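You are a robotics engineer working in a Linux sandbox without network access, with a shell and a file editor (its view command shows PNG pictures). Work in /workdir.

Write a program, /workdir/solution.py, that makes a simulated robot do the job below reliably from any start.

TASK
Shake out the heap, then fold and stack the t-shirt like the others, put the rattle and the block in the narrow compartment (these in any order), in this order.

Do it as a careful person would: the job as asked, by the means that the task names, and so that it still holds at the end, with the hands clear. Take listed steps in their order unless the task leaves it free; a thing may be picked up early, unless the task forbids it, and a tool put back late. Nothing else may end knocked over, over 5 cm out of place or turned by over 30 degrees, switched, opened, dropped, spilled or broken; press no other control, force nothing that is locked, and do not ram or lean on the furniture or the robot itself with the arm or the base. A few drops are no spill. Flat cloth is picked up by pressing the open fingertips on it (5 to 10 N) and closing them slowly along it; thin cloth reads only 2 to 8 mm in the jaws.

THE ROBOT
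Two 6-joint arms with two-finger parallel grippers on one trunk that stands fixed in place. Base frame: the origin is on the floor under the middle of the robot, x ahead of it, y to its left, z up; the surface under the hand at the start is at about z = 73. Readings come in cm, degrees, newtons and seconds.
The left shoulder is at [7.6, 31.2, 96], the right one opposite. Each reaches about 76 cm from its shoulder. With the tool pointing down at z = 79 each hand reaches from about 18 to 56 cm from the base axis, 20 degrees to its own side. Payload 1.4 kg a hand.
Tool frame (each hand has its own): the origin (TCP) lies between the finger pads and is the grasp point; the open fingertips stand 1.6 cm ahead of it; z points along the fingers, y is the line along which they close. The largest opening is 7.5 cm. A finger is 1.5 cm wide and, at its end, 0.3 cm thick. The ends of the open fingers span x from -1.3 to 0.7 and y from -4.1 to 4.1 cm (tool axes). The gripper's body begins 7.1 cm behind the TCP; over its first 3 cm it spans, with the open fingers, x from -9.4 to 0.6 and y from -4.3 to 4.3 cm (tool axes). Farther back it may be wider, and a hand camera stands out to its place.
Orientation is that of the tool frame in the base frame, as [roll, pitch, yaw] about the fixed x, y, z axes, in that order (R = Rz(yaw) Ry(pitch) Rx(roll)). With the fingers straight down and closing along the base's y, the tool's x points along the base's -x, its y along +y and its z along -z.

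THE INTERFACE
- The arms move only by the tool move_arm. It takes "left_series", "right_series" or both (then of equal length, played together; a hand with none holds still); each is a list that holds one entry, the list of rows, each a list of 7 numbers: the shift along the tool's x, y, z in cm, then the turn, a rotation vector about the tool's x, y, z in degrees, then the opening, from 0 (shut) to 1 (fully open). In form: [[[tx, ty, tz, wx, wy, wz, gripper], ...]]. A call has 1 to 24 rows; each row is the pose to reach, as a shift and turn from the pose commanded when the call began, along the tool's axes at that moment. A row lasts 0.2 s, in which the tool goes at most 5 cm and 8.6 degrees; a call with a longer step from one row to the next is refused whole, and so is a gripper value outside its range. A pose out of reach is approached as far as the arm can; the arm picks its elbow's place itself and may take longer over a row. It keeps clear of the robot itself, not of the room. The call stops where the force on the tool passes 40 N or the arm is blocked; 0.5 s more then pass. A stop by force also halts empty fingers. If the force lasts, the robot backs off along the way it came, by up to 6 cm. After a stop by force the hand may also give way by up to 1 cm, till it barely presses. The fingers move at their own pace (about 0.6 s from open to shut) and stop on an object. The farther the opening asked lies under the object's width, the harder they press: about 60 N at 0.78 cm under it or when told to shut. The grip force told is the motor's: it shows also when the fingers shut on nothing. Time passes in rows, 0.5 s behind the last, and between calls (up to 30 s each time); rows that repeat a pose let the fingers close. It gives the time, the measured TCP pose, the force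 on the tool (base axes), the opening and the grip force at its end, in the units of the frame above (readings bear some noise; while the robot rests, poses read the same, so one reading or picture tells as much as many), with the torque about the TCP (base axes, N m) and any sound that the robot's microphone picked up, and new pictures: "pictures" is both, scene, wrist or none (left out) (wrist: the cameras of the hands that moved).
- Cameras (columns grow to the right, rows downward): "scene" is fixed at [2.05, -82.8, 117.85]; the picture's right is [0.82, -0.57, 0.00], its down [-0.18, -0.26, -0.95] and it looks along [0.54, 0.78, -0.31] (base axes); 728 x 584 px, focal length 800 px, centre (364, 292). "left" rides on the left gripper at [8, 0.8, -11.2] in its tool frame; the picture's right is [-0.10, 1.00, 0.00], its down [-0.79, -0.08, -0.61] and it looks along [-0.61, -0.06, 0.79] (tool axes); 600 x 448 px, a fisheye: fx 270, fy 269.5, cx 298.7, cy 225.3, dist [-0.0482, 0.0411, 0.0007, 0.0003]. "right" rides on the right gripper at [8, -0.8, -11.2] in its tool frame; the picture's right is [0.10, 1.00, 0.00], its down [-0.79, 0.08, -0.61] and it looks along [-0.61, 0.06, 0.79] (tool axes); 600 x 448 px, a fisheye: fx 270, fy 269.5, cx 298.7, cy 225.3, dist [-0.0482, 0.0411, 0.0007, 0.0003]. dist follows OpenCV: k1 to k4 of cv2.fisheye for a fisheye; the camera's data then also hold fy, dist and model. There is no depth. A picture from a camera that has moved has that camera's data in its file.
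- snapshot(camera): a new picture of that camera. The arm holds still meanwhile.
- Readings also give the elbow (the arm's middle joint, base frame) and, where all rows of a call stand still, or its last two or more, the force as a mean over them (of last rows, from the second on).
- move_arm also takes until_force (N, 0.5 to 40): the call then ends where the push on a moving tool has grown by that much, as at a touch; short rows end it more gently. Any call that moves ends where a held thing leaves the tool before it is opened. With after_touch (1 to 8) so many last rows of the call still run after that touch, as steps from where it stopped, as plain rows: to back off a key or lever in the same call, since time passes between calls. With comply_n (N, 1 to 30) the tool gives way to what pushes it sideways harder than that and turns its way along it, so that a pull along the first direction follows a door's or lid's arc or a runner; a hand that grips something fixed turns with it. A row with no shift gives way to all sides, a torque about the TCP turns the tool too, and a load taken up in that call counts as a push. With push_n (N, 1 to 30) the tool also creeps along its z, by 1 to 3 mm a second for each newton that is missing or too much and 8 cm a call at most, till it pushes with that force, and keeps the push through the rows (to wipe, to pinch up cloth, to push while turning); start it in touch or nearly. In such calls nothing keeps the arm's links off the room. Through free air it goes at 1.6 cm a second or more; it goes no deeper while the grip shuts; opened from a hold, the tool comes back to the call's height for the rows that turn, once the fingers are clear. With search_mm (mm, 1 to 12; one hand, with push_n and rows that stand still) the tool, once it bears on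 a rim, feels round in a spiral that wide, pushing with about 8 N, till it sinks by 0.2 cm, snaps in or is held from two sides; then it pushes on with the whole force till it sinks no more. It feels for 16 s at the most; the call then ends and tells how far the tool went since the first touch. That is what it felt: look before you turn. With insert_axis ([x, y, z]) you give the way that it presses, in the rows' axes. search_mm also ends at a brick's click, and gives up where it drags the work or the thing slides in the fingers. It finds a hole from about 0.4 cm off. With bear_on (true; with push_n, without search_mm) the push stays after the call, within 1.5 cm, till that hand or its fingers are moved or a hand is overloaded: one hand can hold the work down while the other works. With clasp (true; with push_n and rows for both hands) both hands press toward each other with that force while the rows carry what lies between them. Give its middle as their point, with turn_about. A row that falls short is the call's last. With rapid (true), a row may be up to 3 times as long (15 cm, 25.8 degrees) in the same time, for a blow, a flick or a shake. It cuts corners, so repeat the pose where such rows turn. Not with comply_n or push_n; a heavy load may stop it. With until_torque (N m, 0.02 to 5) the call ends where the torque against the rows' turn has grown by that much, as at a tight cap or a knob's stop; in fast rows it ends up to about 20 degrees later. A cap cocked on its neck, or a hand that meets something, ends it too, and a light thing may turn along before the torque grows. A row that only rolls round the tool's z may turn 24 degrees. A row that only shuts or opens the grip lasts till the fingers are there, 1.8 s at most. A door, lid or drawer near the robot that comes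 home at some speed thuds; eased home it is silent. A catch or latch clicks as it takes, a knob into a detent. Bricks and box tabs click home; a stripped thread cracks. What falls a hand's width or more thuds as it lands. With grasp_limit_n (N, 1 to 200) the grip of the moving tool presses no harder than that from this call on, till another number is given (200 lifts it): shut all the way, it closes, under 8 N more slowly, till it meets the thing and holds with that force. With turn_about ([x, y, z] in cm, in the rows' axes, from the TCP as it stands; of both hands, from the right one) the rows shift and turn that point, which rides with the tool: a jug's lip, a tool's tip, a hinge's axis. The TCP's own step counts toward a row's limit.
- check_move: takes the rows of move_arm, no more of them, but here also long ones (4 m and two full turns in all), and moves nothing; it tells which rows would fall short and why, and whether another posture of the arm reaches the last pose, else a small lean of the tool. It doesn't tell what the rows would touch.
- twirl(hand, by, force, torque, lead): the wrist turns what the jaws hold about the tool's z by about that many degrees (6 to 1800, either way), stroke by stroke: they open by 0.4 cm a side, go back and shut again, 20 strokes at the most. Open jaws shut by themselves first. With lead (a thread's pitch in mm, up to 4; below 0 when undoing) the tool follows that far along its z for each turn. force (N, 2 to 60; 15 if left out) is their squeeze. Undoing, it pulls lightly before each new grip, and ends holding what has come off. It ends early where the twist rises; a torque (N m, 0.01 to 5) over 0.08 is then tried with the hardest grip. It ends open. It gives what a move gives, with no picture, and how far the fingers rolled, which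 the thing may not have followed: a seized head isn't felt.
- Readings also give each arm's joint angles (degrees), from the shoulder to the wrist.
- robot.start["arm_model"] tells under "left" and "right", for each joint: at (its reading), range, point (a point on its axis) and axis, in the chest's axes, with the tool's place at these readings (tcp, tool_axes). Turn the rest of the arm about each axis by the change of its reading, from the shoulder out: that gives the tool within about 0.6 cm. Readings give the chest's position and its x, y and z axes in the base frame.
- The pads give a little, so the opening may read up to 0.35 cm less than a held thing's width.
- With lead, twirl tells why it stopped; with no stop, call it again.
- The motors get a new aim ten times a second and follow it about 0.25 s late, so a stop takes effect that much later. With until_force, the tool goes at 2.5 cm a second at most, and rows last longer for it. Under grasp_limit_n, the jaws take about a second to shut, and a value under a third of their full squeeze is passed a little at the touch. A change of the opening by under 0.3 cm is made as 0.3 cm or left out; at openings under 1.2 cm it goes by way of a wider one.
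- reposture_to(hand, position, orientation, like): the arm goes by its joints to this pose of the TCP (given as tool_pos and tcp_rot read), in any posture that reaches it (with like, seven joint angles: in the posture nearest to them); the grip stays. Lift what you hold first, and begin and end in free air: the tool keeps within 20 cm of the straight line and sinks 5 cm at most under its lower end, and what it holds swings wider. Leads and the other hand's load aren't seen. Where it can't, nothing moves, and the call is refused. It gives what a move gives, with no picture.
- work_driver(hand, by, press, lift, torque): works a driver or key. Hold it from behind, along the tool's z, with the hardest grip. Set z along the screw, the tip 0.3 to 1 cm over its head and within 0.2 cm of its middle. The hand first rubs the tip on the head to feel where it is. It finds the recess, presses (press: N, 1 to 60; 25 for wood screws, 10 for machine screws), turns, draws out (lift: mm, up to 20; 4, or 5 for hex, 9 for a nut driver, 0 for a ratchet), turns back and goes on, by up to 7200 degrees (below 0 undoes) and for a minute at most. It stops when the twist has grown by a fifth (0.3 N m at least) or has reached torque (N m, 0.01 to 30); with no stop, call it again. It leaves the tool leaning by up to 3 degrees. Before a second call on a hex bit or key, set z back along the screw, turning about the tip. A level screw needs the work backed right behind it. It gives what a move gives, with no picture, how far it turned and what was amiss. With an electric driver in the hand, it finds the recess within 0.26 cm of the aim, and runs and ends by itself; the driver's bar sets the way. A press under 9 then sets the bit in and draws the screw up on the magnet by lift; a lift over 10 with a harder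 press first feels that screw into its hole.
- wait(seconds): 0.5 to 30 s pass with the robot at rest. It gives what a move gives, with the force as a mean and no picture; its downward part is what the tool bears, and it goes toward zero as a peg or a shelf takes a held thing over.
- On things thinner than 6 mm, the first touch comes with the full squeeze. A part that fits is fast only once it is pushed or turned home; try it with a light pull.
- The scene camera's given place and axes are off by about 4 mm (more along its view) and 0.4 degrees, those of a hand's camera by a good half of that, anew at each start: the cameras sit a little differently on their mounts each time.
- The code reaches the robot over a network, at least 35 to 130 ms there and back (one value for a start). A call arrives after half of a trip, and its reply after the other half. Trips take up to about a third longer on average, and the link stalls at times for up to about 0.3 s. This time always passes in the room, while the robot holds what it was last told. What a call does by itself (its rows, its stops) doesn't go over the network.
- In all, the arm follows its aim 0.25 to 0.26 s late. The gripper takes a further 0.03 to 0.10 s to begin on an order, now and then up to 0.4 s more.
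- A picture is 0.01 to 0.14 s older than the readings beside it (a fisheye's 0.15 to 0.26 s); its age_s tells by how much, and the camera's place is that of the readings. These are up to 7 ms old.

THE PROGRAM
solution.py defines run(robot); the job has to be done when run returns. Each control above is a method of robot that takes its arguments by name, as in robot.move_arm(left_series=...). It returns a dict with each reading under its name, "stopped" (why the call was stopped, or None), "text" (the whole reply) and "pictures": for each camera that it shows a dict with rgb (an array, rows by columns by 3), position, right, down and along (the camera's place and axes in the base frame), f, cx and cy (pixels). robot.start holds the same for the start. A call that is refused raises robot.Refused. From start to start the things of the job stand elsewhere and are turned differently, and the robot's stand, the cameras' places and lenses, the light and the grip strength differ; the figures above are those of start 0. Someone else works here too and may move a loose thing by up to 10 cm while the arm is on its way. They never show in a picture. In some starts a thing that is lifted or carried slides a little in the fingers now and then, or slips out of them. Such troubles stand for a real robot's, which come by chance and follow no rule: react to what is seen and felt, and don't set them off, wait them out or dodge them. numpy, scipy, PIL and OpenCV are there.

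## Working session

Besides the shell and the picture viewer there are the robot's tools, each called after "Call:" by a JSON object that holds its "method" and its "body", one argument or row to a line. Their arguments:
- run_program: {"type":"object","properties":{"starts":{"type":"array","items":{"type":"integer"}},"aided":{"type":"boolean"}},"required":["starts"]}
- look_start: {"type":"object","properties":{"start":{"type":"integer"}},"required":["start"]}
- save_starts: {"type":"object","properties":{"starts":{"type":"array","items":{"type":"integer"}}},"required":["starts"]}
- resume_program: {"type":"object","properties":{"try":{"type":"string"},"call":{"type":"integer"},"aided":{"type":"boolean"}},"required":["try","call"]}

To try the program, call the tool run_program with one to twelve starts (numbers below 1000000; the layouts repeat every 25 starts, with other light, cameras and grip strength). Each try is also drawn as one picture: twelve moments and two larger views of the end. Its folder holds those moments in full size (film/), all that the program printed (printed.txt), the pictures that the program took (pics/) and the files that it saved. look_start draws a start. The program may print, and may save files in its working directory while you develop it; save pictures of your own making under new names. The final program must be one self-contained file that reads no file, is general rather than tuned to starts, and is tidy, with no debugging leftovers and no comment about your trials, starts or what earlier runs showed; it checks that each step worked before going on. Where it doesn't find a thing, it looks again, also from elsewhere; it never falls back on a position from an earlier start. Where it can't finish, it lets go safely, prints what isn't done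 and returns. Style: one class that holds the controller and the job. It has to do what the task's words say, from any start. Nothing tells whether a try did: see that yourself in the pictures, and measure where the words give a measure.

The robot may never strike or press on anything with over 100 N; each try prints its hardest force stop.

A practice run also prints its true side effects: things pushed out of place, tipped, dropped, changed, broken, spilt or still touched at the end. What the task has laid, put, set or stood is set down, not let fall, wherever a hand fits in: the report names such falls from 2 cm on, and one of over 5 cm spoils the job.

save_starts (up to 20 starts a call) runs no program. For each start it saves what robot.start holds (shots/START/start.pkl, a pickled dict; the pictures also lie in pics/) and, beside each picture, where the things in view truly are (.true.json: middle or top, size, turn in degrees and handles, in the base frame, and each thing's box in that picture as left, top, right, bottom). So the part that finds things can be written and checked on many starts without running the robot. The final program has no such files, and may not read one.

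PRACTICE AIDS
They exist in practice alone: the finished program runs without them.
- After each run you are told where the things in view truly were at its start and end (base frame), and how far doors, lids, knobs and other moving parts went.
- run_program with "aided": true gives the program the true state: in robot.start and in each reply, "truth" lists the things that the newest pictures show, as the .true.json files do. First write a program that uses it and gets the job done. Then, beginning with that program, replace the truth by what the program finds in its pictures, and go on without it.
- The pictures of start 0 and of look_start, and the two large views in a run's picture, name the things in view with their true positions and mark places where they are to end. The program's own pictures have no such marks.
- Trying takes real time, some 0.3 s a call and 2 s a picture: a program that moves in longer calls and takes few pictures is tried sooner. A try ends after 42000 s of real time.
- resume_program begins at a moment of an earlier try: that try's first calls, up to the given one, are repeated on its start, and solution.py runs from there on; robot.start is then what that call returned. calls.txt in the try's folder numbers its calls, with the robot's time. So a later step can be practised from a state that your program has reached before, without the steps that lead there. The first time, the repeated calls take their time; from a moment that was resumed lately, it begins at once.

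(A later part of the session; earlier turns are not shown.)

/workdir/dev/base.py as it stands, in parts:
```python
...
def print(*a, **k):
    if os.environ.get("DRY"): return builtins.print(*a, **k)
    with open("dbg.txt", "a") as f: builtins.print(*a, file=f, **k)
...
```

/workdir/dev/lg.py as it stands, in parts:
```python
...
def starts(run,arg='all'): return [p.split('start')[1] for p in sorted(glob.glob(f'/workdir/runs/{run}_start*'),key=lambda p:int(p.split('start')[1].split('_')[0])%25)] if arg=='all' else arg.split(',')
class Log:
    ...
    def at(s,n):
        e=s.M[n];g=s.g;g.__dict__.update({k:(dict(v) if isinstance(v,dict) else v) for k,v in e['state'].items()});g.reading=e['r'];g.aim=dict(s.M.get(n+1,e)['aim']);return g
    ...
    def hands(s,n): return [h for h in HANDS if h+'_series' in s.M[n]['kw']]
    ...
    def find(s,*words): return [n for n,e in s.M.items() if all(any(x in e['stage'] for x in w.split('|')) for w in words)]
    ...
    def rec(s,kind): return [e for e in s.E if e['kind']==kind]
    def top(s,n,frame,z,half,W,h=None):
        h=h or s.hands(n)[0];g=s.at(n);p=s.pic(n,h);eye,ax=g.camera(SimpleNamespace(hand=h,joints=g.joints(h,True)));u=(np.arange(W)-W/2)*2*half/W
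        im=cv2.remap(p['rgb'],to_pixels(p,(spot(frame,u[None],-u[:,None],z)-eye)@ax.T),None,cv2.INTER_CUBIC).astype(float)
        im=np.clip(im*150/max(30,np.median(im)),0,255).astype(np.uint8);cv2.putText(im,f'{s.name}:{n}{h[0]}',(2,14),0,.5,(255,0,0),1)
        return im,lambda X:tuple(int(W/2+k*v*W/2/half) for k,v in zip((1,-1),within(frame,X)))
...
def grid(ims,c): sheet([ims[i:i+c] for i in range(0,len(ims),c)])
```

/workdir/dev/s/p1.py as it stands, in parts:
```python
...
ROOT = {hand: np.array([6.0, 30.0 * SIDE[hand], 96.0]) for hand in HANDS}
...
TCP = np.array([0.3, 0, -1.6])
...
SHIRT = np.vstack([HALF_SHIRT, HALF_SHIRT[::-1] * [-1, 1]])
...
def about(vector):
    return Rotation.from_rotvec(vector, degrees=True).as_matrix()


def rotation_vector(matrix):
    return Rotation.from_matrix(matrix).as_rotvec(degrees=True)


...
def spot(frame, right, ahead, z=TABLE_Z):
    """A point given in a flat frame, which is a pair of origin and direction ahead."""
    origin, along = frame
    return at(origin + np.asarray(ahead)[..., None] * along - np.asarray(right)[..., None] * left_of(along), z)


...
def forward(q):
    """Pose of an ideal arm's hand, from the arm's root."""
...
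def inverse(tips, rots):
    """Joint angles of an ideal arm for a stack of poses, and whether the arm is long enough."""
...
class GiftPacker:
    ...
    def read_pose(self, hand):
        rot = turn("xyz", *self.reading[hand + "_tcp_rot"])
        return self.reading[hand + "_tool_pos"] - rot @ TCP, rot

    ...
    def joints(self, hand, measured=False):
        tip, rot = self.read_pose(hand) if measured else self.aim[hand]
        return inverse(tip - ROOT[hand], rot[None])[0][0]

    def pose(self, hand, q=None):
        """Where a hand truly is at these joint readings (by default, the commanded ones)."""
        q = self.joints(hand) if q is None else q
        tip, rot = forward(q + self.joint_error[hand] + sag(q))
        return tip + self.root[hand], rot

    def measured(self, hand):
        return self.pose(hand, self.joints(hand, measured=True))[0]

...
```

```bash
cd /workdir/dev; for f in e6.py e8.py; do echo "=== $f"; cut -c1-220 $f | head -75; done; echo; grep -n '"""\|^def ' e4.py e5.py e7.py e9.py e10.py e11.py e12.py e13.py | cut -c1-150
```

```text
=== e6.py
DRY = os.environ.get("DRY")
def look(b, c, h="right"):
    b.swing({h: b.eye(h, at(flat(c) - unit(flat(c - root(h))) * 12, 116), at(c, TABLE)), OTHER[h]: b.park(OTHER[h])}, grip=1.0, hold=1, pictures="both", tag="view"); b.show()

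def open_by_cuffs(b, y0, x0):
    s = b.shirt(); c = flat(s["centre"]); a = ang(np.array(s["neck"]) - c) + 23
    s3 = c + rz(a) @ [-7.2, 6.8, 75]; s2 = c + rz(a) @ [4.0, -9.3, 75]
    b.pinch(dict(left=s3, right=s2), dict(left=b.stance("left", s3, a + 130, 0), right=tool(a + 85, 30)), dict(left=.45, right=.6), force=5, up=7)
    R = dict(left=tool(10, 10), right=tool(50, 10)); H = dict(left=tool(-20, 55, 30), right=tool(5, 55, 45))
    P = lambda x, z, w, R=R: b.pair([x0 + x, y0], z, w, 0, R)
    b.trace([P(-3, 95, 26), P(-8, 110, 38, H), P(-8, 110, 45.5, H)]); print("gap", b.gap())
    w = b.gap()
    b.shake(HANDS, way(0) * 4)
    b.trace([P(-14, 104, w)], hold=2)
    b.trace([P(-9, 93, w), P(7, 78, w), P(14, 75.6, w)], step=3.5)
    b.jaws(HANDS, .5)
    b.trace([P(14, 78, w + 5), P(12, 86, w + 6)])
    look(b, at([x0, y0], 73))

def open_by_hem(b, y0, x0):
    C = np.array(b.shirt()["own_corners"]); L, R_ = (C[0], C[1]) if C[0][1] > C[1][1] else (C[1], C[0])
    if DRY: L, R_ = at([x0 - 13, y0 + 14.5], 73), at([x0 - 13, y0 - 14.5], 73)
    e = unit(flat(L - R_)); n = np.array([e[1], -e[0], 0])
    P = dict(left=at(L - e * .8 + n * .8, 75), right=at(R_ + e * .8 + n * .8, 75))
    R = {h: b.stance(h, P[h], ang(n) - SIDE[h] * 135, 25, sides=(0,), slack=40) for h in HANDS}
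    b.pinch(P, R, .5, pictures="wrist")
    P = lambda x, z, w, R=R: b.pair([x0 + x, y0], z, w, 0, R)
    H = {h: tool(-SIDE[h] * 70, 75) for h in HANDS}; E = {h: tool(-SIDE[h] * 45, 35) for h in HANDS}
    b.trace([P(-7, 92, 25), P(-10, 115, 25, H)])
    b.shake(HANDS, way(0) * 4)
    b.trace([P(-20, 113, 26.5, H)], hold=3, pictures="scene"); print("gap", b.gap())
    w = min(26.5, b.gap() + .3)
    b.trace([P(-16, 103, w, H), P(6, 81, w, E), P(16, 75.2, w, E)], step=3.5)
    b.jaws(HANDS, .35)
    b.trace([P(19, 75.4, w + 6, E), P(16, 84, w + 8, E)], step=2.5)
    look(b, at([x0, y0], 73))

def tip(R): return R @ [-0.3, 0, 1.6]

def fold(b, h, m, u, d, height, tilt, g=.5):
    """m: the cloth point under the inner fingertip; it travels d along u."""
    p0 = at(m - u * g * 3.75, 75)
    R = b.stance(h, p0, ang(u), slack=40)
    b.pinch({h: p0}, {h: R}, g, pictures="wrist")
    p0 = at(p0, 73.5); p1 = at(m + u * d, 74.6); Rt = lambda t: about(np.cross(Z, u), tilt * t / np.pi) @ R
    b.trace([{h: (p0 + (p1 - p0) * (1 - np.cos(t)) / 2 + height * np.sin(t) * Z - tip(Rt(t)), Rt(t))} for t in np.linspace(0, np.pi, 9)[1:]], step=2.5, pictures="wrist")
    b.jaws([h], .35)
    p, R = b.cmd[h]
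    b.trace([{h: (p + u * 5, R)}, {h: (p + u * 6 + 9 * Z, R)}], step=2.5, pictures="wrist"); b.show()

def side_fold(b, h, k, F):
    o, a, e = F; s = SIDE[h]
    def now():
        C = np.array(b.shirt()["own_corners"])
        if DRY: return o + e * s * 14.5, o + e * s * 21.7 + a * 30
        return (C[0], C[3]) if h == "left" else (C[1], C[2])
    tilt = (0, 25)[k % 2]
    m = flat(now()[0]) - e * s * 2.3 + a * 3
    fold(b, h, m, -s * e, 2 * (s * (m - o) @ e - 8.4), 3, tilt)
    m = flat(now()[1]) - e * s * 3.8 - a * 2.2; t = o + a * 27.5 + e * s * .4
    fold(b, h, m, unit(t - m), np.linalg.norm(t - m), 7, tilt, .55)
    look(b, o + a * 19, h)

def half_fold(b, k, F):
    o, a, e = F
    M = {h: o + a * 2.5 + e * SIDE[h] * 6.2 for h in HANDS}; g = .65
    R = {h: b.stance(h, at(M[h], 75), ang(-a) - SIDE[h] * 50, 40, sides=(0,), slack=40) for h in HANDS}
    P = {h: at(M[h] + R[h][:, 1] * SIDE[h] * g * 3.75, 75) for h in HANDS}
    b.pinch(P, R, g, pictures="wrist")
    R1 = {h: tool(ang(-a) - SIDE[h] * 95, 40) for h in HANDS}
    height = (14, 8)[k // 2 % 2]; ways = []
    for t in np.linspace(0, np.pi, 9)[1:]:
        f = (1 - np.cos(t)) / 2; ways.append({})
        for h in HANDS:
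            Rt = Rot.from_rotvec(Rot.from_matrix(R1[h] @ R[h].T).as_rotvec() * f).as_matrix() @ R[h]
=== e8.py

DRY = os.environ.get("DRY")
def box(o, a, w, y0, y1, z=73): return [at(o + a * y + np.cross(a, Z) * x, z) for x in (-w, w) for y in (y0, y1)]
def tip(R): return R @ [-0.3, 0, 1.6]
def extreme(P, d, band=.5):
    t = P @ unit(d); c = P[t > t.max() - band].mean(0)
    return c + unit(d) * (t.max() - c @ unit(d))
def fake(o, a, half):
    e = np.cross(a, Z); half = np.array(half, float); X = [o + e * x + a * y for x, y in np.r_[half, half[::-1] * [-1, 1]]]
    m = np.zeros(GRID.shape[:2], np.uint8); cv2.fillPoly(m, [((np.array(X)[:, :2] - ORIGIN) * PX)[:, ::-1].astype(np.int32)], 1)
    return dict(cloth=m, seen=m >= 0)
def survey(b, h, o, a, w, y0, y1, half, z=73.5):
    b.survey(h, box(o, a, w, y0, y1))
    return fake(o, a, half) if DRY else see(b.now, h, z)

def pinch(b, P, R, G, ref, z=73.5, force=8.0, up=6, pictures=None):
    T = {h: at(P[h], TABLE + .2) - tip(R[h]) for h in P}
    b.swing({h: (T[h] + up * Z, R[h]) if h in P else b.park(h) for h in HANDS if h in P or np.linalg.norm(b.cmd[h][0] - b.park(h)[0]) > 2}, grip=G, hold=1, pictures="wrist", tag="above")
    D = {}
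    for h in P:
        d, wrong = (0 * Z, 0) if DRY else slip(ref, see(b.now, h, z), P[h]); print("    slip", h, d, round(wrong, 1))
        D[h] = d; T[h] = T[h] + d
    deep = {h: min(2.2, force / 12 * (np.linalg.norm(flat(T[h] - root(h))) / 33) ** 1.6) for h in P}
    R = {h: b.cmd[h][1] for h in P}
    b.play({h: [(T[h] + z * Z - D[h] * (z > 2) * .4, R[h], b.grip[h]) for z in (up * .6, 1.5, .8, .4, 0, -.4, -deep[h] * .7, -deep[h])] for h in P}, pictures=pictures, tag="down")
    b.jaws(P, 0, pictures=pictures)
    if min(b.now[h + "_grip_width"] for h in P) < .08: raise Exception("missed")
    return D

def open_by_cuffs(b, y0, x0):
    s = b.shirt(); c = flat(s["centre"]); a = ang(np.array(s["neck"]) - c) + 23
    s3 = c + rz(a) @ [-7.2, 6.8, 75]; s2 = c + rz(a) @ [4.0, -9.3, 75]
    b.pinch(dict(left=s3, right=s2), dict(left=b.stance("left", s3, a + 130, 0), right=tool(a + 85, 30)), dict(left=.45, right=.6), force=5, up=7)
    R = dict(left=tool(10, 10), right=tool(60, 10)); H = dict(left=tool(-20, 65, 30), right=tool(5, 65, 55))
    P = lambda x, z, w, R=R: b.pair([x0 + x, y0], z, w, 0, R)
    b.trace([P(0, 95, 26), P(0, 110, 38, H), P(0, 110, 45.5, H)]); w = b.gap()
    b.shake(HANDS, way(0) * 4)
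    b.trace([P(21, 102, w), P(16, 92, w), P(2, 78.5, w), P(-7, 75.4, w)], step=3.5)
    b.jaws(HANDS, .5)
    b.trace([P(-7, 78, w + 4), P(-7, 86, w + 5)])

def open_by_hem(b, k, y0, x0):
    a = way(180); e = way(90)
    V = survey(b, "right", flat([x0 + 14, y0]), a, 18, -2, 26, [(14.5, 0), (14.5, 25)]); X = points(V["cloth"])
    C = {h: extreme(X, SIDE[h] * e * .7 - a) for h in HANDS}
    e = unit(C["left"] - C["right"]); a = np.cross(Z, e)
    P = {h: at(C[h] - SIDE[h] * e * .8 + a * 1.5, 75) for h in HANDS}
    R = {h: b.stance(h, P[h], ang(e)) for h in HANDS}
    D = pinch(b, P, R, .5, V); xh = np.mean([C[h][0] + D[h][0] for h in HANDS])
    P = lambda x, z, w, R=R: b.pair([x, y0], z, w, 0, R)
    H = {h: tool(-SIDE[h] * 20, 60, SIDE[h] * 20) for h in HANDS}
    b.trace([P(xh - 2, 86, 26.5), P(xh - 14, 96, 26.5), P(xh - 32, 98, 27), P(24, 110, 27, H)], hold=1); b.show()
    w = min(27, b.gap() + .3); E = {h: b.stance(h, P(x0 + 17, 75, w)[h][0], 90) for h in HANDS}
    b.trace([P(34, 107, w, H), P(x0 + 6, 90, w), P(x0 + 14, 80, w, E), P(x0 + 17, 75.4, w, E)], step=3.5)
    b.jaws(HANDS, .4)
    b.trace([P(x0 + 17, 78, w + 3, E), P(x0 + 13, 86, w + 6, E)])

def arc(b, moves, height, tilt, back=(2.5, 1), turn=0, opening=.3):
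    """moves: hand -> where the fingertips go."""
    start = {h: (at(b.cmd[h][0] + tip(b.cmd[h][1]), 73.5), b.cmd[h][1]) for h in moves}; ways = []
    u = unit(flat(sum(moves[h] - start[h][0] for h in moves)))
    for t in np.linspace(0, np.pi, 9)[1:]:
        ways.append({})
        for h, (p0, R) in start.items():
            Rt = about(np.cross(Z, u), tilt * t / np.pi) @ rz(turn * t / np.pi) @ R
            ways[-1][h] = (p0 + (moves[h] - p0) * (1 - np.cos(t)) / 2 + height * np.sin(t) * Z - tip(Rt), Rt)
    b.trace(ways, step=2.8, pictures="wrist")
    b.jaws(moves, opening)
    b.trace([{h: (b.cmd[h][0] + u * x + z * Z, b.cmd[h][1]) for h in moves} for x, z in (back, (back[0] + 2, 4), (back[0] + 2, 9))], step=3); b.show()

def open_flap(b, k, y0, x0):
    survey(b, "right", flat([x0 + 16, y0]), way(180), 18, -2, 26, [(14.5, 0), (14.5, 25)])
    s = b.shirt(); C = np.array(s["own_corners"]); o = flat(C[:2].mean(0)); n = flat(s["neck"]); e = unit(flat(C[0] - C[1]))
    if DRY: o, n, e = flat([x0 + 16, y0]), flat([x0 + 5, y0]), way(90)
    a = np.cross(Z, e); kind = k % 3; end = o + a * 37.6

e4.py:2:def open_by_cuffs(b, y0, x0, away):
e4.py:22:def open_by_hem(b, y0, x0, style):
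e4.py:39:def job(b):
e5.py:2:def open_by_cuffs(b, y0, x0):
e5.py:20:def open_by_hem(b, y0, x0):
e5.py:38:def fold(b, h, p0, p1, across, height, tilt, g=.5, z1=76.2):
e5.py:49:def side_fold(b, h, k, F):
e5.py:61:def half_fold(b, k, F):
e5.py:77:def carry(b, k, F, kind):
e5.py:95:def job(b):
e7.py:2:def box(o, a, w, y0, y1, z=73): return [at(o + a * y + np.cross(a, Z) * x, z) for x in (-w, w) for y in (y0, y1)]
e7.py:3:def tip(R): return R @ [-0.3, 0, 1.6]
e7.py:5:def open_by_cuffs(b, y0, x0):
e7.py:18:def open_by_hem(b, k, y0, x0):
e7.py:37:def fold(b, h, m, t, height, tilt, g=.5, z1=75.0, across=None, sweep=2.5, inset=None):
e7.py:38:    """m: the cloth point under the inner fingertip; it travels to t."""
e7.py:49:def side_fold(b, h, k, F):
e7.py:64:def half_fold(b, k, F):
e7.py:72:def carry(b, k, F):
e7.py:91:def job(b):
e9.py:3:def box(o, a, w, y0, y1, z=73): return [at(o + a * y + np.cross(a, Z) * x, z) for x in (-w, w) for y in (y0, y1)]
e9.py:4:def tip(R): return R @ [-0.3, 0, 1.6]
e9.py:5:def extreme(P, d, band=.5):
e9.py:8:def fake(o, a, half):
e9.py:12:def survey(b, h, o, a, w, y0, y1, half, z=73.5):
e9.py:16:def pinch(b, P, R, G, ref, z=73.5, force=8.0, up=6, pictures=None):
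e9.py:30:def open_by_cuffs(b, y0, x0):
e9.py:42:def arc(b, moves, height, tilt, back=(2.5, 1), turn=0, opening=.3):
e9.py:43:    """moves: hand -> where the fingertips go."""
e9.py:55:def fold(b, h, V, m, t, c, height, tilt, g=.5, z1=75.0, sweep=2.5, z=73.5, turn=0):
e9.py:56:    """m: the cloth point under the inner fingertip; it travels to t. c: inward normal of the edge."""
e9.py:62:def frame(X, o, a, upto=19):
e9.py:69:def job(b):
e10.py:2:def side_lay(b, YL, YR, w, dz, xf=57, yh=-21):
e10.py:16:def job(b):
e11.py:2:def covered(V, p):
e11.py:6:def brush(b, o, a, e, strokes, anchor=True, g=0.0, z=.7):
e11.py:20:def job(b):
e12.py:2:def job(b):
e13.py:2:def slide(b, c, f, d):
e13.py:9:def job(b):
```

```bash
cd /workdir/dev; cat > ab.py <<'E'
"""ab.py RUN:starts... : laid shirt and the first view after the brush, with stroke heights"""
from lg import *
ims=[]
for a in sys.argv[1:]:
    run,ss=a.split(':')
    for s in starts(run,ss):
        L=Log(run,s);b=L.find('brush')
        if not b: continue
        sh=[e for e in L.rec('align') if e['n']<=b[0]][-1]['out'];after=[n for n in L.find('look') if n>b[0]]
        if not after: continue
        n=after[0];im,px=L.top(n,(spot(sh,0,19),sh[1]),73.6,27,240);cv2.polylines(im,[np.array([px(p) for p in spot(sh,*SHIRT.T)])],True,(255,255,0),1);t=[]
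        for k in b:
            if k<n and len(L.hands(k))==1 and L.M[k]['stage'][-1] in('brush','stroke'):
                g=L.at(k);h=L.hands(k)[0];z=g.measured(h)[2]-73
                if z<3.5: t.append(f'{z:.1f}/{g.pose(h)[0][2]-73:.1f}')
        cv2.putText(im,run[1:]+' '+' '.join(t),(2,234),0,.42,(0,0,255),1);ims.append(im)
grid(ims,8)
E
python3 ab.py 021:all 022:all 023:all
```

```text
(no output)
```

View /tmp/v.png

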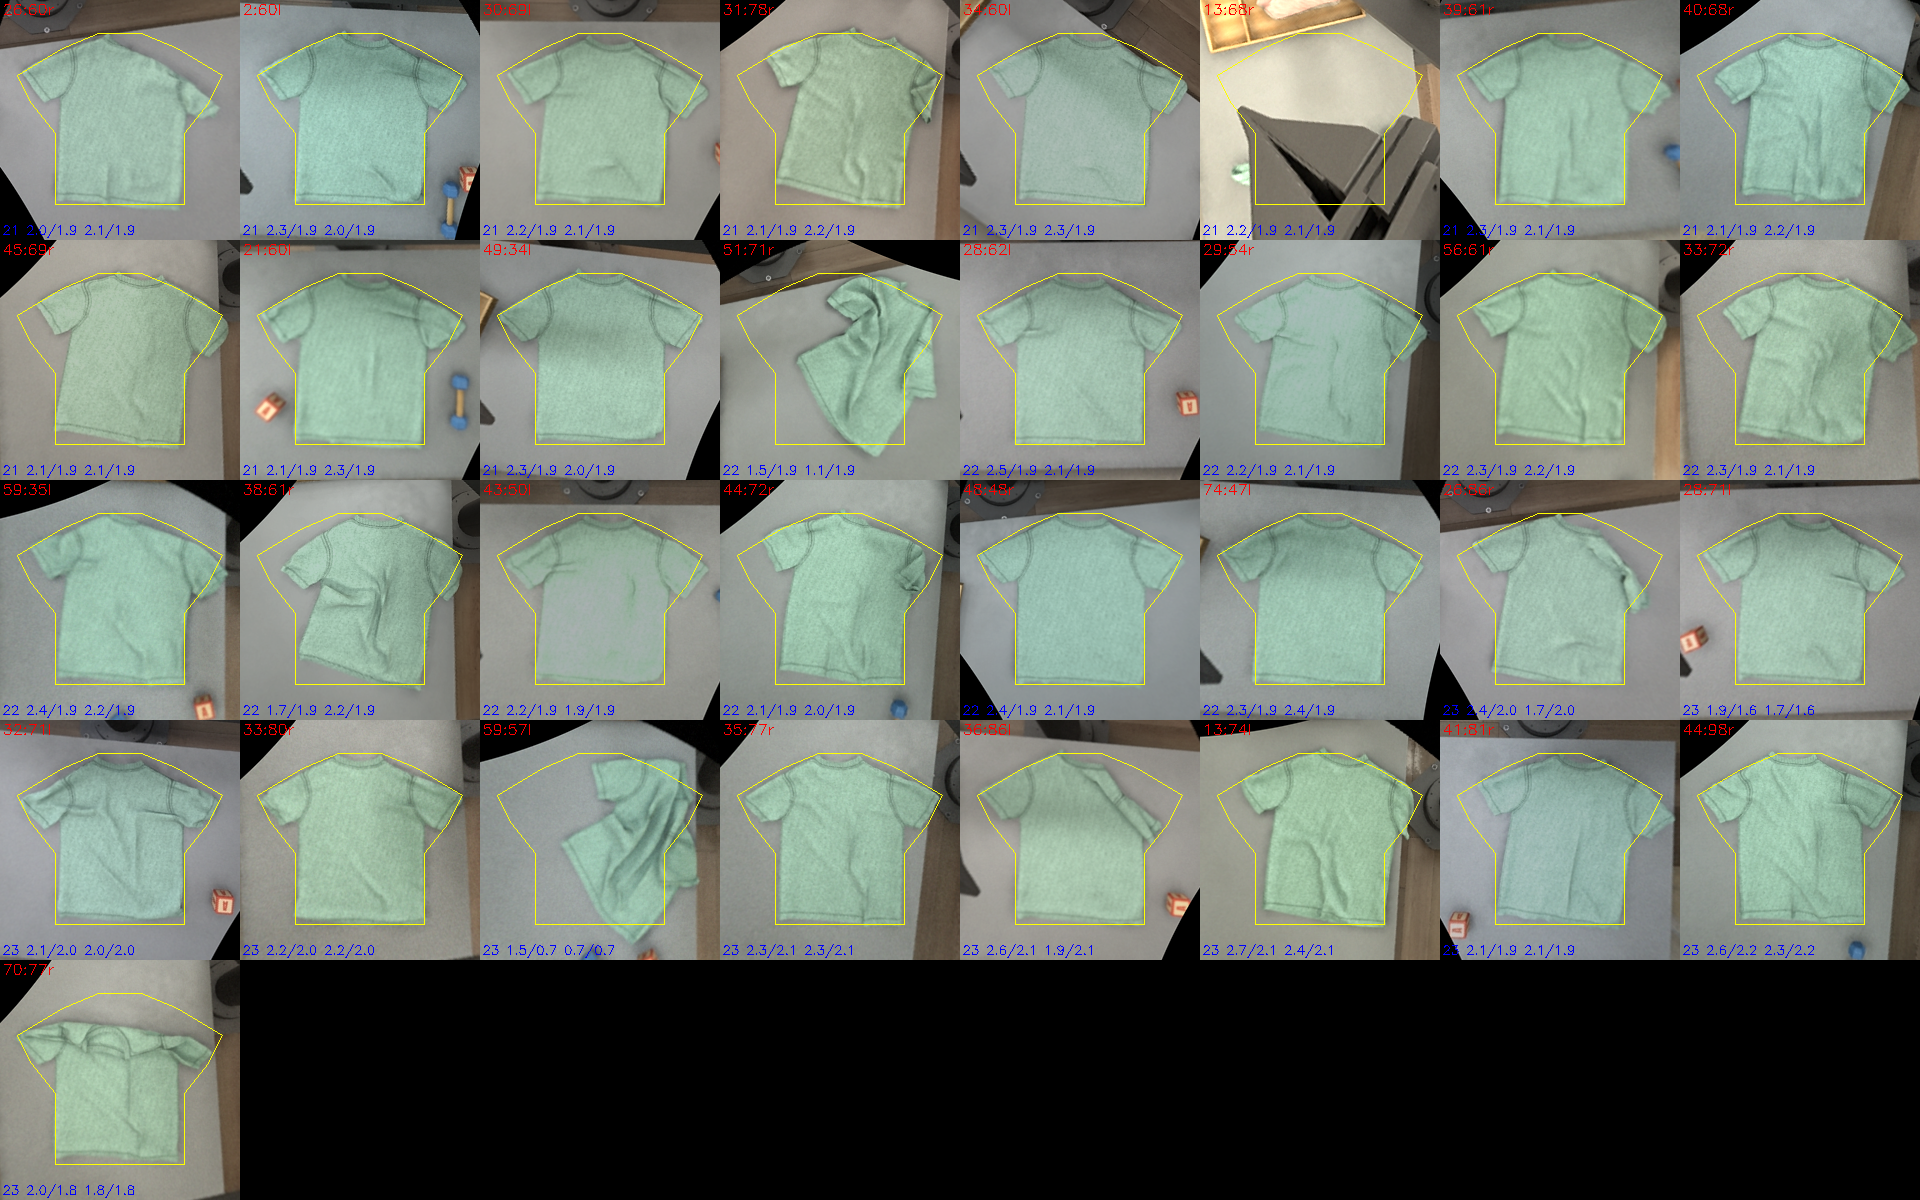

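```bash
cd /workdir/dev; cat > fr.py <<'E'
"""fr.py: joint lag at the end of free moves against the last direction of each joint"""
from lg import *
def course(L,n,h):
    e=L.M[n];tip0,rot0=e['aim'][h];Q=[inverse(tip0-ROOT[h],rot0[None])[0][0]]
    for r in e['kw'][h+'_series'][0]:
        rot=rot0@about(np.array(r[3:6]));tip=tip0+rot0@(np.array(r[:3])+TCP)-rot@TCP;Q.append(inverse(tip-ROOT[h],rot[None])[0][0])
    return np.array(Q)
if __name__=='__main__':
  D=[]
  for run in ('022','023'):
    for s in starts(run):
        L=Log(run,s)
        for n in sorted(L.M):
            g=L.at(n)
            for h in L.hands(n):
                D.append(dict(run=run,s=s,n=n,h=h,Q=course(L,n,h),q=g.joints(h,True),z=g.pose(h)[0][2],stage=L.M[n]['stage'],cut=any('out of reach' in k for k in L.M[n]['r'])))
  pickle.dump(D,open('/tmp/fr.pkl','wb'))
E
python3 fr.py; python3 - <<'E'
import pickle,numpy as np,cv2
D=pickle.load(open('/tmp/fr.pkl','rb'))
keys=sorted({(d['run'],d['s']) for d in D});keys=[k for k in keys if k in [('022','51'),('022','38'),('022','29'),('022','48'),('023','59'),('023','36')]]
rows=[]
for k in keys:
    row=[]
    for j in range(6):
        im=np.full((190,320,3),255,np.uint8);cv2.line(im,(0,95),(320,95),(200,200,200));cv2.line(im,(160,0),(160,190),(200,200,200));cv2.rectangle(im,(0,0),(319,189),0)
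        for v in (-1,1): cv2.line(im,(0,95+v*60),(320,95+v*60),(230,230,230))
        for d in D:
            if (d['run'],d['s'])==k and d['z']>74.5 and len(d['Q'])>2 and not d['cut']:
                v=d['Q'][-1,j]-d['Q'][-3,j];e=d['q'][j]-d['Q'][-1,j]
                cv2.circle(im,(int(160+50*np.arcsinh(v)),int(95-60*e)),2,(0,0,255) if d['h']=='right' else (255,0,0),-1)
        cv2.putText(im,f'{k} j{j+1}',(2,12),0,.4,0);row.append(im)
    rows.append(np.hstack(row))
cv2.imwrite('/tmp/v.png',np.vstack(rows))
E
```

```text
(no output)
```

View /tmp/v.png

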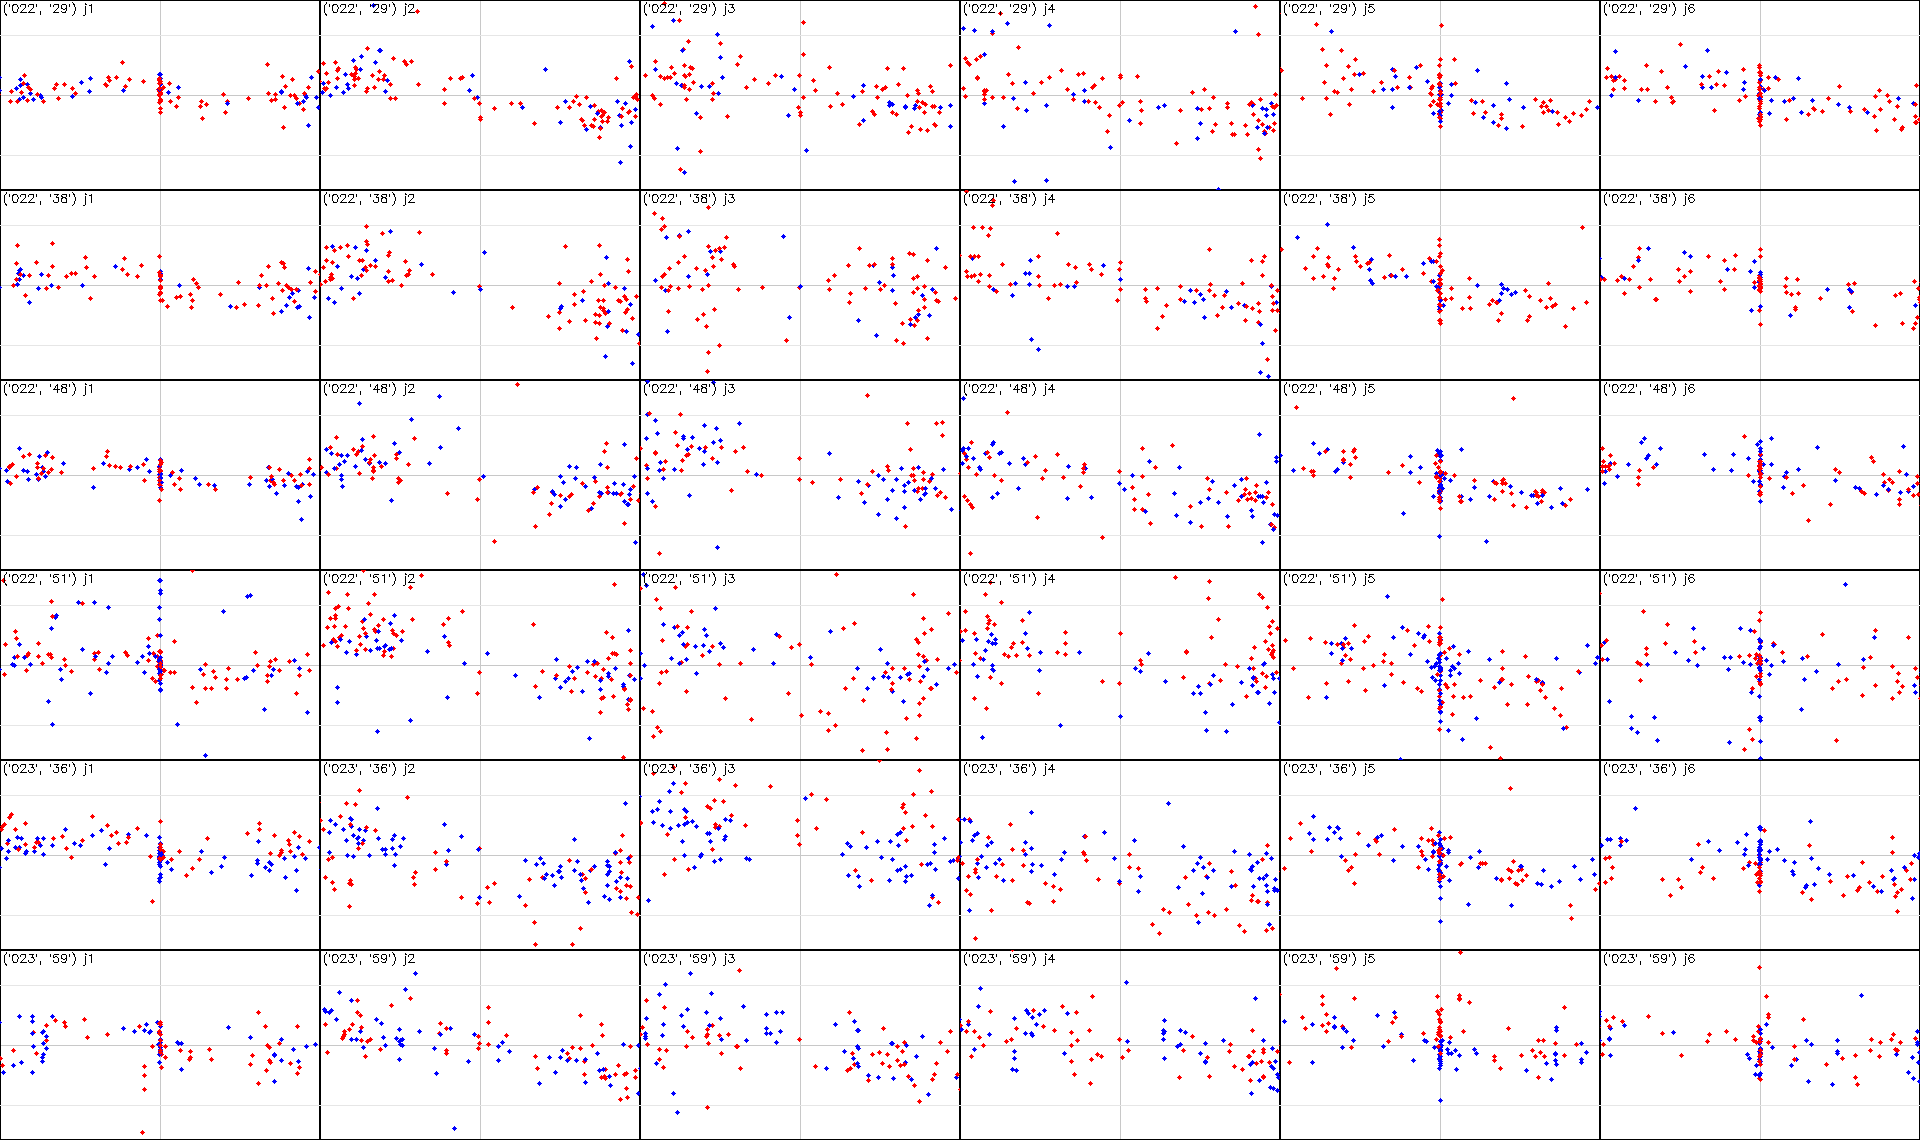

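```bash
cd /workdir/dev; cat > fr2.py <<'E'
from lg import *
np.set_printoptions(precision=2)
D=pickle.load(open('/tmp/fr.pkl','rb'))
def jac(q):
    p,R=forward(q);J=[]
    for j in range(6):
        p2,R2=forward(q+np.eye(6)[j]*.1);J.append(np.r_[p2-p,rotation_vector(R2@R.T)]*10)
    return np.array(J).T
for k in sorted({(d['run'],d['s']) for d in D}):
  for h in ('right',):
    seg=0;lag=np.zeros(6);rows=[];cuts=[]
    for d in D:
        if (d['run'],d['s'])!=k or d['h']!=h: continue
        for v in np.diff(d['Q'],axis=0): lag=np.clip(lag-v/.3,-1,1)
        if d['cut']: seg+=1;cuts.append((d['n'],'.'.join(d['stage'][-2:])));continue
        if d['z']>74.5 and len(d['Q'])>2 and not set(d['stage'])&{'shake','slide_tray','set_down','take_toy'}:
            p,R=forward(d['Q'][-1]);p2,R2=forward(d['q']);rows.append((seg,p,jac(d['q'])*lag,np.r_[p2-p,rotation_vector(R2@R.T)]))
    A=[];b=[]
    for s,p,J,r in rows:
        M=np.zeros((6,6+6*(seg+1)));M[:,:6]=J;M[:,6+6*s:12+6*s]=np.eye(6);M[:3,9+6*s:12+6*s]=np.cross(np.eye(3),p-[40,10,-20]).T;A.append(M);b.append(r)
    A=np.vstack(A);b=np.concatenate(b);x=np.linalg.lstsq(A,b,rcond=None)[0];res=(b-A@x).reshape(-1,6)
    print(k,'raw',b.reshape(-1,6)[:,:3].std(0),'res',1.48*np.median(np.abs(res),0),'fric',x[:6],'E',[x[6+6*s:9+6*s] for s in range(min(3,seg+1))],cuts[:3])
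E
python3 fr2.py | sed 's/array//g'
```

```text
('022', '28') raw [0.19 0.2  0.28] res [0.19 0.13 0.2  0.23 0.25 0.25] fric [0.14 0.34 0.11 0.29 0.14 0.1 ] E [([-0.09,  0.01,  0.  ])] []
('022', '29') raw [0.76 0.5  2.75] res [0.33 1.11 0.61 1.   0.8  2.76] fric [1.31 0.57 0.14 0.35 0.77 2.05] E [([0.09, 0.38, 0.03])] []
('022', '33') raw [0.17 0.3  0.33] res [0.1  0.19 0.16 0.19 0.21 0.18] fric [0.06 0.32 0.12 0.23 0.26 0.19] E [([-0.11,  0.1 ,  0.  ])] []
('022', '38') raw [0.14 0.21 0.29] res [0.11 0.1  0.14 0.14 0.25 0.18] fric [0.13 0.26 0.2  0.22 0.26 0.17] E [([-0.09,  0.07, -0.03])] []
('022', '43') raw [0.2  0.16 0.33] res [0.17 0.16 0.18 0.21 0.19 0.12] fric [0.12 0.33 0.21 0.23 0.17 0.17] E [([-0.05, -0.03, -0.04])] []
('022', '44') raw [0.21 0.29 0.31] res [0.12 0.14 0.17 0.17 0.22 0.13] fric [0.09 0.33 0.15 0.29 0.25 0.17] E [([-0.08, -0.04, -0.16])] []
('022', '48') raw [0.2  0.16 0.32] res [0.13 0.12 0.22 0.18 0.27 0.18] fric [0.07 0.13 0.25 0.09 0.23 0.26] E [([-0.11,  0.01, -0.08])] []
('022', '51') raw [0.45 0.72 0.86] res [0.17 0.27 0.51 0.66 0.57 0.19] fric [0.15 0.3  0.06 0.32 0.18 0.25] E [([ 0.03,  0.23, -0.01]), ([-0.23, -0.23, -0.04])] [(56, 'release.jaws')]
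('022', '56') raw [0.13 0.16 0.23] res [0.09 0.08 0.1  0.17 0.19 0.2 ] fric [0.12 0.24 0.13 0.2  0.21 0.13] E [([-0.11,  0.09, -0.03])] []
('022', '59') raw [0.52 0.21 0.32] res [0.2  0.14 0.23 0.24 0.37 0.24] fric [0.22 0.57 0.18 0.3  0.17 0.07] E [([ 0.05,  0.01, -0.02])] []
('022', '70') raw [0.16 0.15 0.15] res [0.13 0.12 0.13 0.36 0.18 0.22] fric [0.06 0.16 0.06 0.21 0.12 0.13] E [([-0.02,  0.06, -0.17])] []
('022', '74') raw [0.17 0.19 0.22] res [0.13 0.14 0.16 0.22 0.17 0.27] fric [0.13 0.24 0.14 0.24 0.19 0.14] E [([-0.03,  0.02,  0.04])] []
('023', '13') raw [0.42 0.8  0.29] res [0.2  0.25 0.18 0.45 0.25 0.33] fric [ 0.33  0.16  0.24  0.3  -0.05  0.14] E [([-0.09,  0.12, -0.05])] []
('023', '26') raw [0.34 0.39 0.44] res [0.15 0.18 0.18 1.03 0.28 0.36] fric [0.13 0.27 0.17 0.24 0.32 0.19] E [([ 0.06,  0.05, -0.04]), ([-0.39, -0.41, -0.11])] [(70, 'release.jaws')]
('023', '28') raw [0.18 0.19 0.27] res [0.18 0.15 0.19 0.21 0.27 0.24] fric [0.15 0.31 0.01 0.15 0.13 0.16] E [([-0.07,  0.02, -0.01])] []
('023', '32') raw [0.17 0.17 0.3 ] res [0.19 0.15 0.15 0.14 0.23 0.14] fric [0.08 0.32 0.11 0.19 0.2  0.24] E [([-0.12,  0.04, -0.03])] []
('023', '33') raw [0.17 0.19 0.27] res [0.13 0.12 0.15 0.18 0.24 0.2 ] fric [0.08 0.28 0.2  0.25 0.2  0.22] E [([-0.04,  0.  , -0.04])] []
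('023', '35') raw [0.16 0.19 0.27] res [0.1  0.13 0.14 0.2  0.18 0.2 ] fric [0.16 0.27 0.22 0.21 0.23 0.24] E [([-0.07,  0.04, -0.03])] []
('023', '36') raw [0.15 0.16 0.31] res [0.15 0.11 0.14 0.23 0.2  0.26] fric [0.1  0.32 0.18 0.27 0.21 0.11] E [([-0.22,  0.1 , -0.16])] []
('023', '41') raw [0.16 0.17 0.29] res [0.15 0.13 0.17 0.12 0.24 0.19] fric [0.22 0.33 0.12 0.24 0.21 0.16] E [([-0.12,  0.06, -0.07])] []
('023', '44') raw [1.02 0.98 0.32] res [0.25 0.21 0.18 0.48 0.29 0.21] fric [0.26 0.28 0.28 0.32 0.6  0.22] E [([-0.02, -0.11,  0.02]), ([0., 0., 0.]), ([0., 0., 0.])] [(12, 'reach.travel'), (13, 'reach.travel'), (14, 'reach.travel')]
('023', '51') raw [0.15 0.13 0.3 ] res [0.07 0.09 0.12 0.26 0.26 0.15] fric [0.14 0.21 0.23 0.08 0.14 0.08] E [([-0.09,  0.06, -0.12])] []
('023', '59') raw [0.15 0.19 0.3 ] res [0.11 0.12 0.14 0.47 0.3  0.2 ] fric [0.21 0.29 0.05 0.15 0.14 0.09] E [([-0.03,  0.02,  0.05]), ([0.25, 0.28, 0.28])] [(75, 'smooth.brush')]
('023', '70') raw [0.23 0.24 0.28] res [0.12 0.16 0.19 0.22 0.31 0.16] fric [0.14 0.28 0.17 0.22 0.18 0.11] E [([-0.06,  0.05, -0.08]), ([-0.,  0., -0.]), ([0., 0., 0.])] [(166, 'stack.release'), (167, 'stack.release'), (168, 'stack.release')]
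```

```bash
cd /workdir/dev; cat > cu.py <<'E'
"""cu.py RUN...: out-of-reach replies"""
from lg import *
from fr import course
for run in sys.argv[1:]:
  for s in starts(run):
    L=Log(run,s);last=-9
    for n in sorted(L.M):
        r=L.M[n]['r'];K=[k for k in r if 'out of reach' in k]
        if K:
            if n-last>1:
              g=L.at(n);print(run,s,n,'.'.join(L.M[n]['stage'][-3:]),[(k[:70],str(r[k])[:110]) for k in K])
              for h in L.hands(n):
                Q=course(L,n,h);print('     ',h[0],len(Q)-1,'cmd',Q[-1],'meas',g.joints(h,True),'min',Q.min(0)[[1,2]],'max4',np.abs(Q).max(0)[3:],'read',np.array(r[h+'_joint angles']))
            last=n
E
python3 cu.py 022 023 | cut -c1-260
```

```text
022 51 45 pick_heap.pinch.jaws [('left hand out of reach, approached as far as the arm can', "row 1 (row 1: the arm can't take that pose from this posture; short by 0.0 cm and 4.0 degrees)")]
      l 1 cmd [-24.5  50.4  91.4  34.6   1.1  83.5] meas [-24.4  48.1  90.5  32.6  -0.1  83.5] min [50.4 91.4] max4 [34.6  1.1 83.5] read [24.4 48.   0.  90.5 32.6 90.  83.5]
022 51 56 shake_out.release.jaws [('left hand out of reach, approached as far as the arm can', "row 1 (row 1: the arm can't take that pose from this posture; short by 0.0 cm and 4.0 degrees)")]
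      l 1 cmd [ 0.4 44.7 94.  27.7 -1.2 -1.5] meas [ 1.1 43.3 98.5 20.7 -3.2 -1.6] min [44.7 94. ] max4 [27.7  1.2  1.5] read [-1.1 43.3  0.  98.6 20.6 86.8 -1.6]
      r 1 cmd [  24.4   43.7   97.3   44.5  -10.4 -110.9] meas [  24.6   43.4   96.8   44.2   -9.5 -110.9] min [43.7 97.3] max4 [ 44.5  10.4 110.9] read [ 24.6  43.4   0.   96.8  44.2  99.5 110.9]
023 51 53 pick_heap.pinch.jaws [('left hand out of reach, approached as far as the arm can', "row 1 (row 1: the arm can't take that pose from this posture; short by 0.0 cm and 4.0 degrees)")]
      l 1 cmd [-21.2  51.6  90.8  34.8  -6.9  84.8] meas [-21.   49.7  89.7  33.9  -8.8  85. ] min [51.6 90.8] max4 [34.8  6.9 84.8] read [21.  49.7  0.  89.6 34.1 81.2 84.9]
023 51 96 pick_heap.pinch.jaws [('left hand out of reach, approached as far as the arm can', "row 1 (row 1: the arm can't take that pose from this posture; short by 0.0 cm and 5.0 degrees)")]
      l 1 cmd [-29.4  47.9  95.5  29.6  12.8  75.8] meas [-29.6  43.4  98.9  25.7  12.3  75.6] min [47.9 95.5] max4 [29.6 12.8 75.8] read [ 29.6  43.4   0.   99.   25.6 102.4  75.6]
023 26 63 pick_heap.pinch.jaws [('left hand out of reach, approached as far as the arm can', "row 1 (row 1: the arm can't take that pose from this posture; short by 0.0 cm and 3.0 degrees)")]
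      l 1 cmd [-21.5  55.8  82.3  40.7  -6.6  65.1] meas [-21.2  53.6  81.7  40.6  -8.3  65.2] min [55.8 82.3] max4 [40.7  6.6 65.1] read [21.2 53.6  0.  81.7 40.6 81.7 65.2]
023 26 70 shake_out.release.jaws [('left hand out of reach, approached as far as the arm can', "row 1 (row 1: the arm can't take that pose from this posture; short by 0.0 cm and 3.0 degrees)")]
      l 1 cmd [  1.1  45.2  93.   28.2  -4.  -16.2] meas [  1.1  44.3  96.2  22.8  -5.1 -16. ] min [45.2 93. ] max4 [28.2  4.  16.2] read [ -1.1  44.3   0.   96.1  22.9  84.9 -16. ]
      r 1 cmd [  24.3   38.8  106.8   33.4  -10.  -115. ] meas [  24.3   39.3  105.7   33.8   -9.3 -114.8] min [ 38.8 106.8] max4 [ 33.4  10.  115. ] read [ 24.3  39.2   0.  105.7  33.7  99.3 114.8]
023 26 117 pick_sleeves.pinch.jaws [('left hand out of reach, approached as far as the arm can', "row 1 (row 1: the arm can't take that pose from this posture; short by 0.0 cm and 4.0 degrees)")]
      l 1 cmd [11.4 51.  90.3 20.8 -1.4 -1.2] meas [12.5 47.  92.6 19.3 -3.2 -2.8] min [51.  90.3] max4 [20.8  1.4  1.2] read [-12.5  47.    0.   92.5  19.4  86.8  -2.8]
023 59 75 smooth.brush [('right hand out of reach, approached as far as the arm can', "row 15 (row 15: the arm would meet the robot's body; short by 1.8 cm and 5.0 degrees)")]
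      r 15 cmd [64.4 39.9 98.2 13.  42.4 28. ] meas [63.2 44.6 96.9 11.3 45.9 25.5] min [39.9 91.4] max4 [13.6 52.3 56.7] read [ 63.2  44.6   0.   96.9  11.3  44.2 -25.5]
023 44 12 view_of.reach.travel [('left hand out of reach, approached as far as the arm can', 'row 2 (row 2: the arm would meet the other arm; short by 2.7 cm and 4.0 degrees)'), ('right hand out of reach, approached as far as the arm can', 'row 2 (row 2: the a
      l 2 cmd [-82.9  50.3  36.4  39.7  28.4 -80.6] meas [-80.7  47.3  39.9  40.   27.8 -78. ] min [44.1 36.4] max4 [39.7 28.4 80.6] read [ 80.7  47.2   0.   40.1  39.9 117.8 -78.1]
      r 2 cmd [-50.2 -12.5 107.   81.1  39.   35.3] meas [-47.5 -13.6 106.4  79.6  35.2  31.7] min [-15.4 104.7] max4 [81.1 39.  35.3] read [-47.4 -13.7   0.  106.5  79.5  54.8 -31.7]
023 70 166 stack.release [('right hand out of reach, approached as far as the arm can', "row 3 (row 3: the arm would meet the robot's body; short by 0.8 cm and 1.0 degrees)")]
      l 7 cmd [-73.4  48.3  63.7  27.   -5.7 -39.1] meas [-69.1  64.3  50.8  29.9 -16.2 -35.4] min [48.3 48.8] max4 [31.8 18.6 41.5] read [ 69.1  64.3   0.   50.7  29.9  73.8 -35.4]
      r 7 cmd [-56.3  -4.6 131.4  73.5  29.3 113.6] meas [-50.8  15.4 134.6  52.2  29.9 106.9] min [ -4.6 131.4] max4 [ 73.5  32.  113.6] read [ -50.8   15.4    0.   134.6   52.2   60.1 -106.9]
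```

```bash
cd /workdir/dev; cat > cu2.py <<'E'
from lg import *
np.set_printoptions(precision=2)
def T(p): M=np.eye(4);M[:3,:3]=p[1];M[:3,3]=p[0];return M
def req(L,n,h):
    tip0,rot0=L.M[n]['aim'][h];r=L.M[n]['kw'][h+'_series'][0][-1];rot=rot0@about(np.array(r[3:6]));return tip0+rot0@(np.array(r[:3])+TCP)-rot@TCP,rot
for run in sys.argv[1:]:
  for s in starts(run):
    L=Log(run,s);C=[n for n in sorted(L.M) if any('out of reach' in k for k in L.M[n]['r']) or L.M[n]['r']['stopped']]
    for n,m in list(zip(C,C[1:]+[max(L.M)]))[:3]:
        if m-n<3: continue
        for h in L.hands(n):
            E=T(req(L,n,h))@np.linalg.inv(T(L.M[n+1]['aim'][h]));R=[]
            for k in range(n+1,min(m,n+14)):
                g=L.at(k)
                if h in L.hands(k) and g.pose(h)[0][2]>75:
                    p=T(g.read_pose(h));R.append([np.r_[p[:3,3]-a[:3,3],rotation_vector(p[:3,:3]@a[:3,:3].T)] for a in (T(g.aim[h]),E@T(g.aim[h]))])
            if R:
                R=np.array(R);rms=lambda x:np.sqrt((x**2).sum(-1).mean())
                why=[str(v)[12:50] for k,v in L.M[n]['r'].items() if 'out of reach' in k and h in k]
                print(run,s,n,h,why,len(R),'read: %.2f cm %.2f deg | requested: %.2f cm %.2f deg'%(rms(R[:,0,:3]),rms(R[:,0,3:]),rms(R[:,1,:3]),rms(R[:,1,3:])))
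E
python3 cu2.py 020 021 022 023 | cut -c1-200
```

```text
020 8 93 right [] 11 read: 0.32 cm 0.47 deg | requested: 13.88 cm 27.62 deg
020 9 122 left [] 13 read: 0.38 cm 0.41 deg | requested: 37.12 cm 59.50 deg
020 10 131 left [] 3 read: 0.41 cm 0.64 deg | requested: 5.99 cm 7.39 deg
020 10 131 right [": the arm would meet the robot's body;"] 10 read: 1.37 cm 2.67 deg | requested: 9.34 cm 5.54 deg
020 15 116 left [] 2 read: 1.38 cm 2.22 deg | requested: 2.45 cm 5.69 deg
020 15 116 right [] 8 read: 0.89 cm 1.09 deg | requested: 1.45 cm 2.22 deg
020 18 58 right [': the arm would meet the other arm; sh'] 6 read: 0.48 cm 0.55 deg | requested: 21.26 cm 24.70 deg
020 20 145 right [] 10 read: 0.20 cm 0.47 deg | requested: 0.46 cm 1.15 deg
020 20 169 right [] 13 read: 0.29 cm 0.45 deg | requested: 43.00 cm 108.03 deg
021 30 95 left [] 7 read: 0.35 cm 0.46 deg | requested: 24.54 cm 26.16 deg
021 30 95 right [] 6 read: 0.26 cm 0.25 deg | requested: 29.05 cm 14.63 deg
021 30 148 right [] 9 read: 0.36 cm 0.44 deg | requested: 1.04 cm 0.47 deg
021 31 110 left [] 3 read: 0.73 cm 0.89 deg | requested: 3.94 cm 5.10 deg
021 31 110 right [] 9 read: 0.48 cm 0.87 deg | requested: 1.65 cm 1.81 deg
021 40 32 right [] 10 read: 0.39 cm 0.44 deg | requested: 0.60 cm 0.53 deg
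021 40 121 left [] 2 read: 1.08 cm 2.15 deg | requested: 2.77 cm 6.46 deg
021 40 121 right [] 10 read: 0.68 cm 1.47 deg | requested: 3.16 cm 3.70 deg
021 49 37 right [] 4 read: 0.53 cm 0.67 deg | requested: 1.94 cm 1.84 deg
022 51 45 left [": the arm can't take that pose from th"] 4 read: 3.29 cm 2.12 deg | requested: 1.73 cm 4.67 deg
022 51 56 left [": the arm can't take that pose from th"] 6 read: 2.98 cm 1.11 deg | requested: 4.04 cm 3.24 deg
022 51 56 right [] 9 read: 0.89 cm 1.47 deg | requested: 0.40 cm 0.65 deg
022 51 130 right [] 7 read: 0.63 cm 0.67 deg | requested: 13.74 cm 22.08 deg
022 29 145 right [] 12 read: 0.25 cm 0.48 deg | requested: 90.13 cm 139.38 deg
022 70 25 right [] 12 read: 0.39 cm 0.62 deg | requested: 0.56 cm 0.89 deg
023 51 53 left [": the arm can't take that pose from th"] 5 read: 3.08 cm 0.99 deg | requested: 0.80 cm 3.59 deg
023 51 96 left [": the arm can't take that pose from th"] 5 read: 4.99 cm 1.10 deg | requested: 3.91 cm 4.22 deg
023 26 63 left [": the arm can't take that pose from th"] 3 read: 2.77 cm 1.56 deg | requested: 1.67 cm 3.71 deg
023 26 70 left [": the arm can't take that pose from th"] 5 read: 2.30 cm 1.01 deg | requested: 3.09 cm 2.74 deg
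023 26 70 right [] 9 read: 0.70 cm 0.84 deg | requested: 0.31 cm 0.48 deg
023 26 117 left [": the arm can't take that pose from th"] 5 read: 4.61 cm 0.90 deg | requested: 3.41 cm 2.98 deg
023 59 75 right ["15: the arm would meet the robot's bod"] 10 read: 0.30 cm 0.47 deg | requested: 3.13 cm 5.36 deg
023 36 38 left [] 10 read: 0.27 cm 0.47 deg | requested: 6.72 cm 41.92 deg
023 44 14 left [': the arm would meet the other arm; sh'] 10 read: 0.29 cm 0.48 deg | requested: 2.34 cm 3.63 deg
023 44 14 right [] 11 read: 0.28 cm 0.67 deg | requested: 0.85 cm 3.48 deg
023 70 168 left [] 3 read: 0.65 cm 0.59 deg | requested: 6.44 cm 8.12 deg
023 70 168 right [": the arm would meet the robot's body;"] 12 read: 0.56 cm 1.26 deg | requested: 9.89 cm 6.40 deg
```

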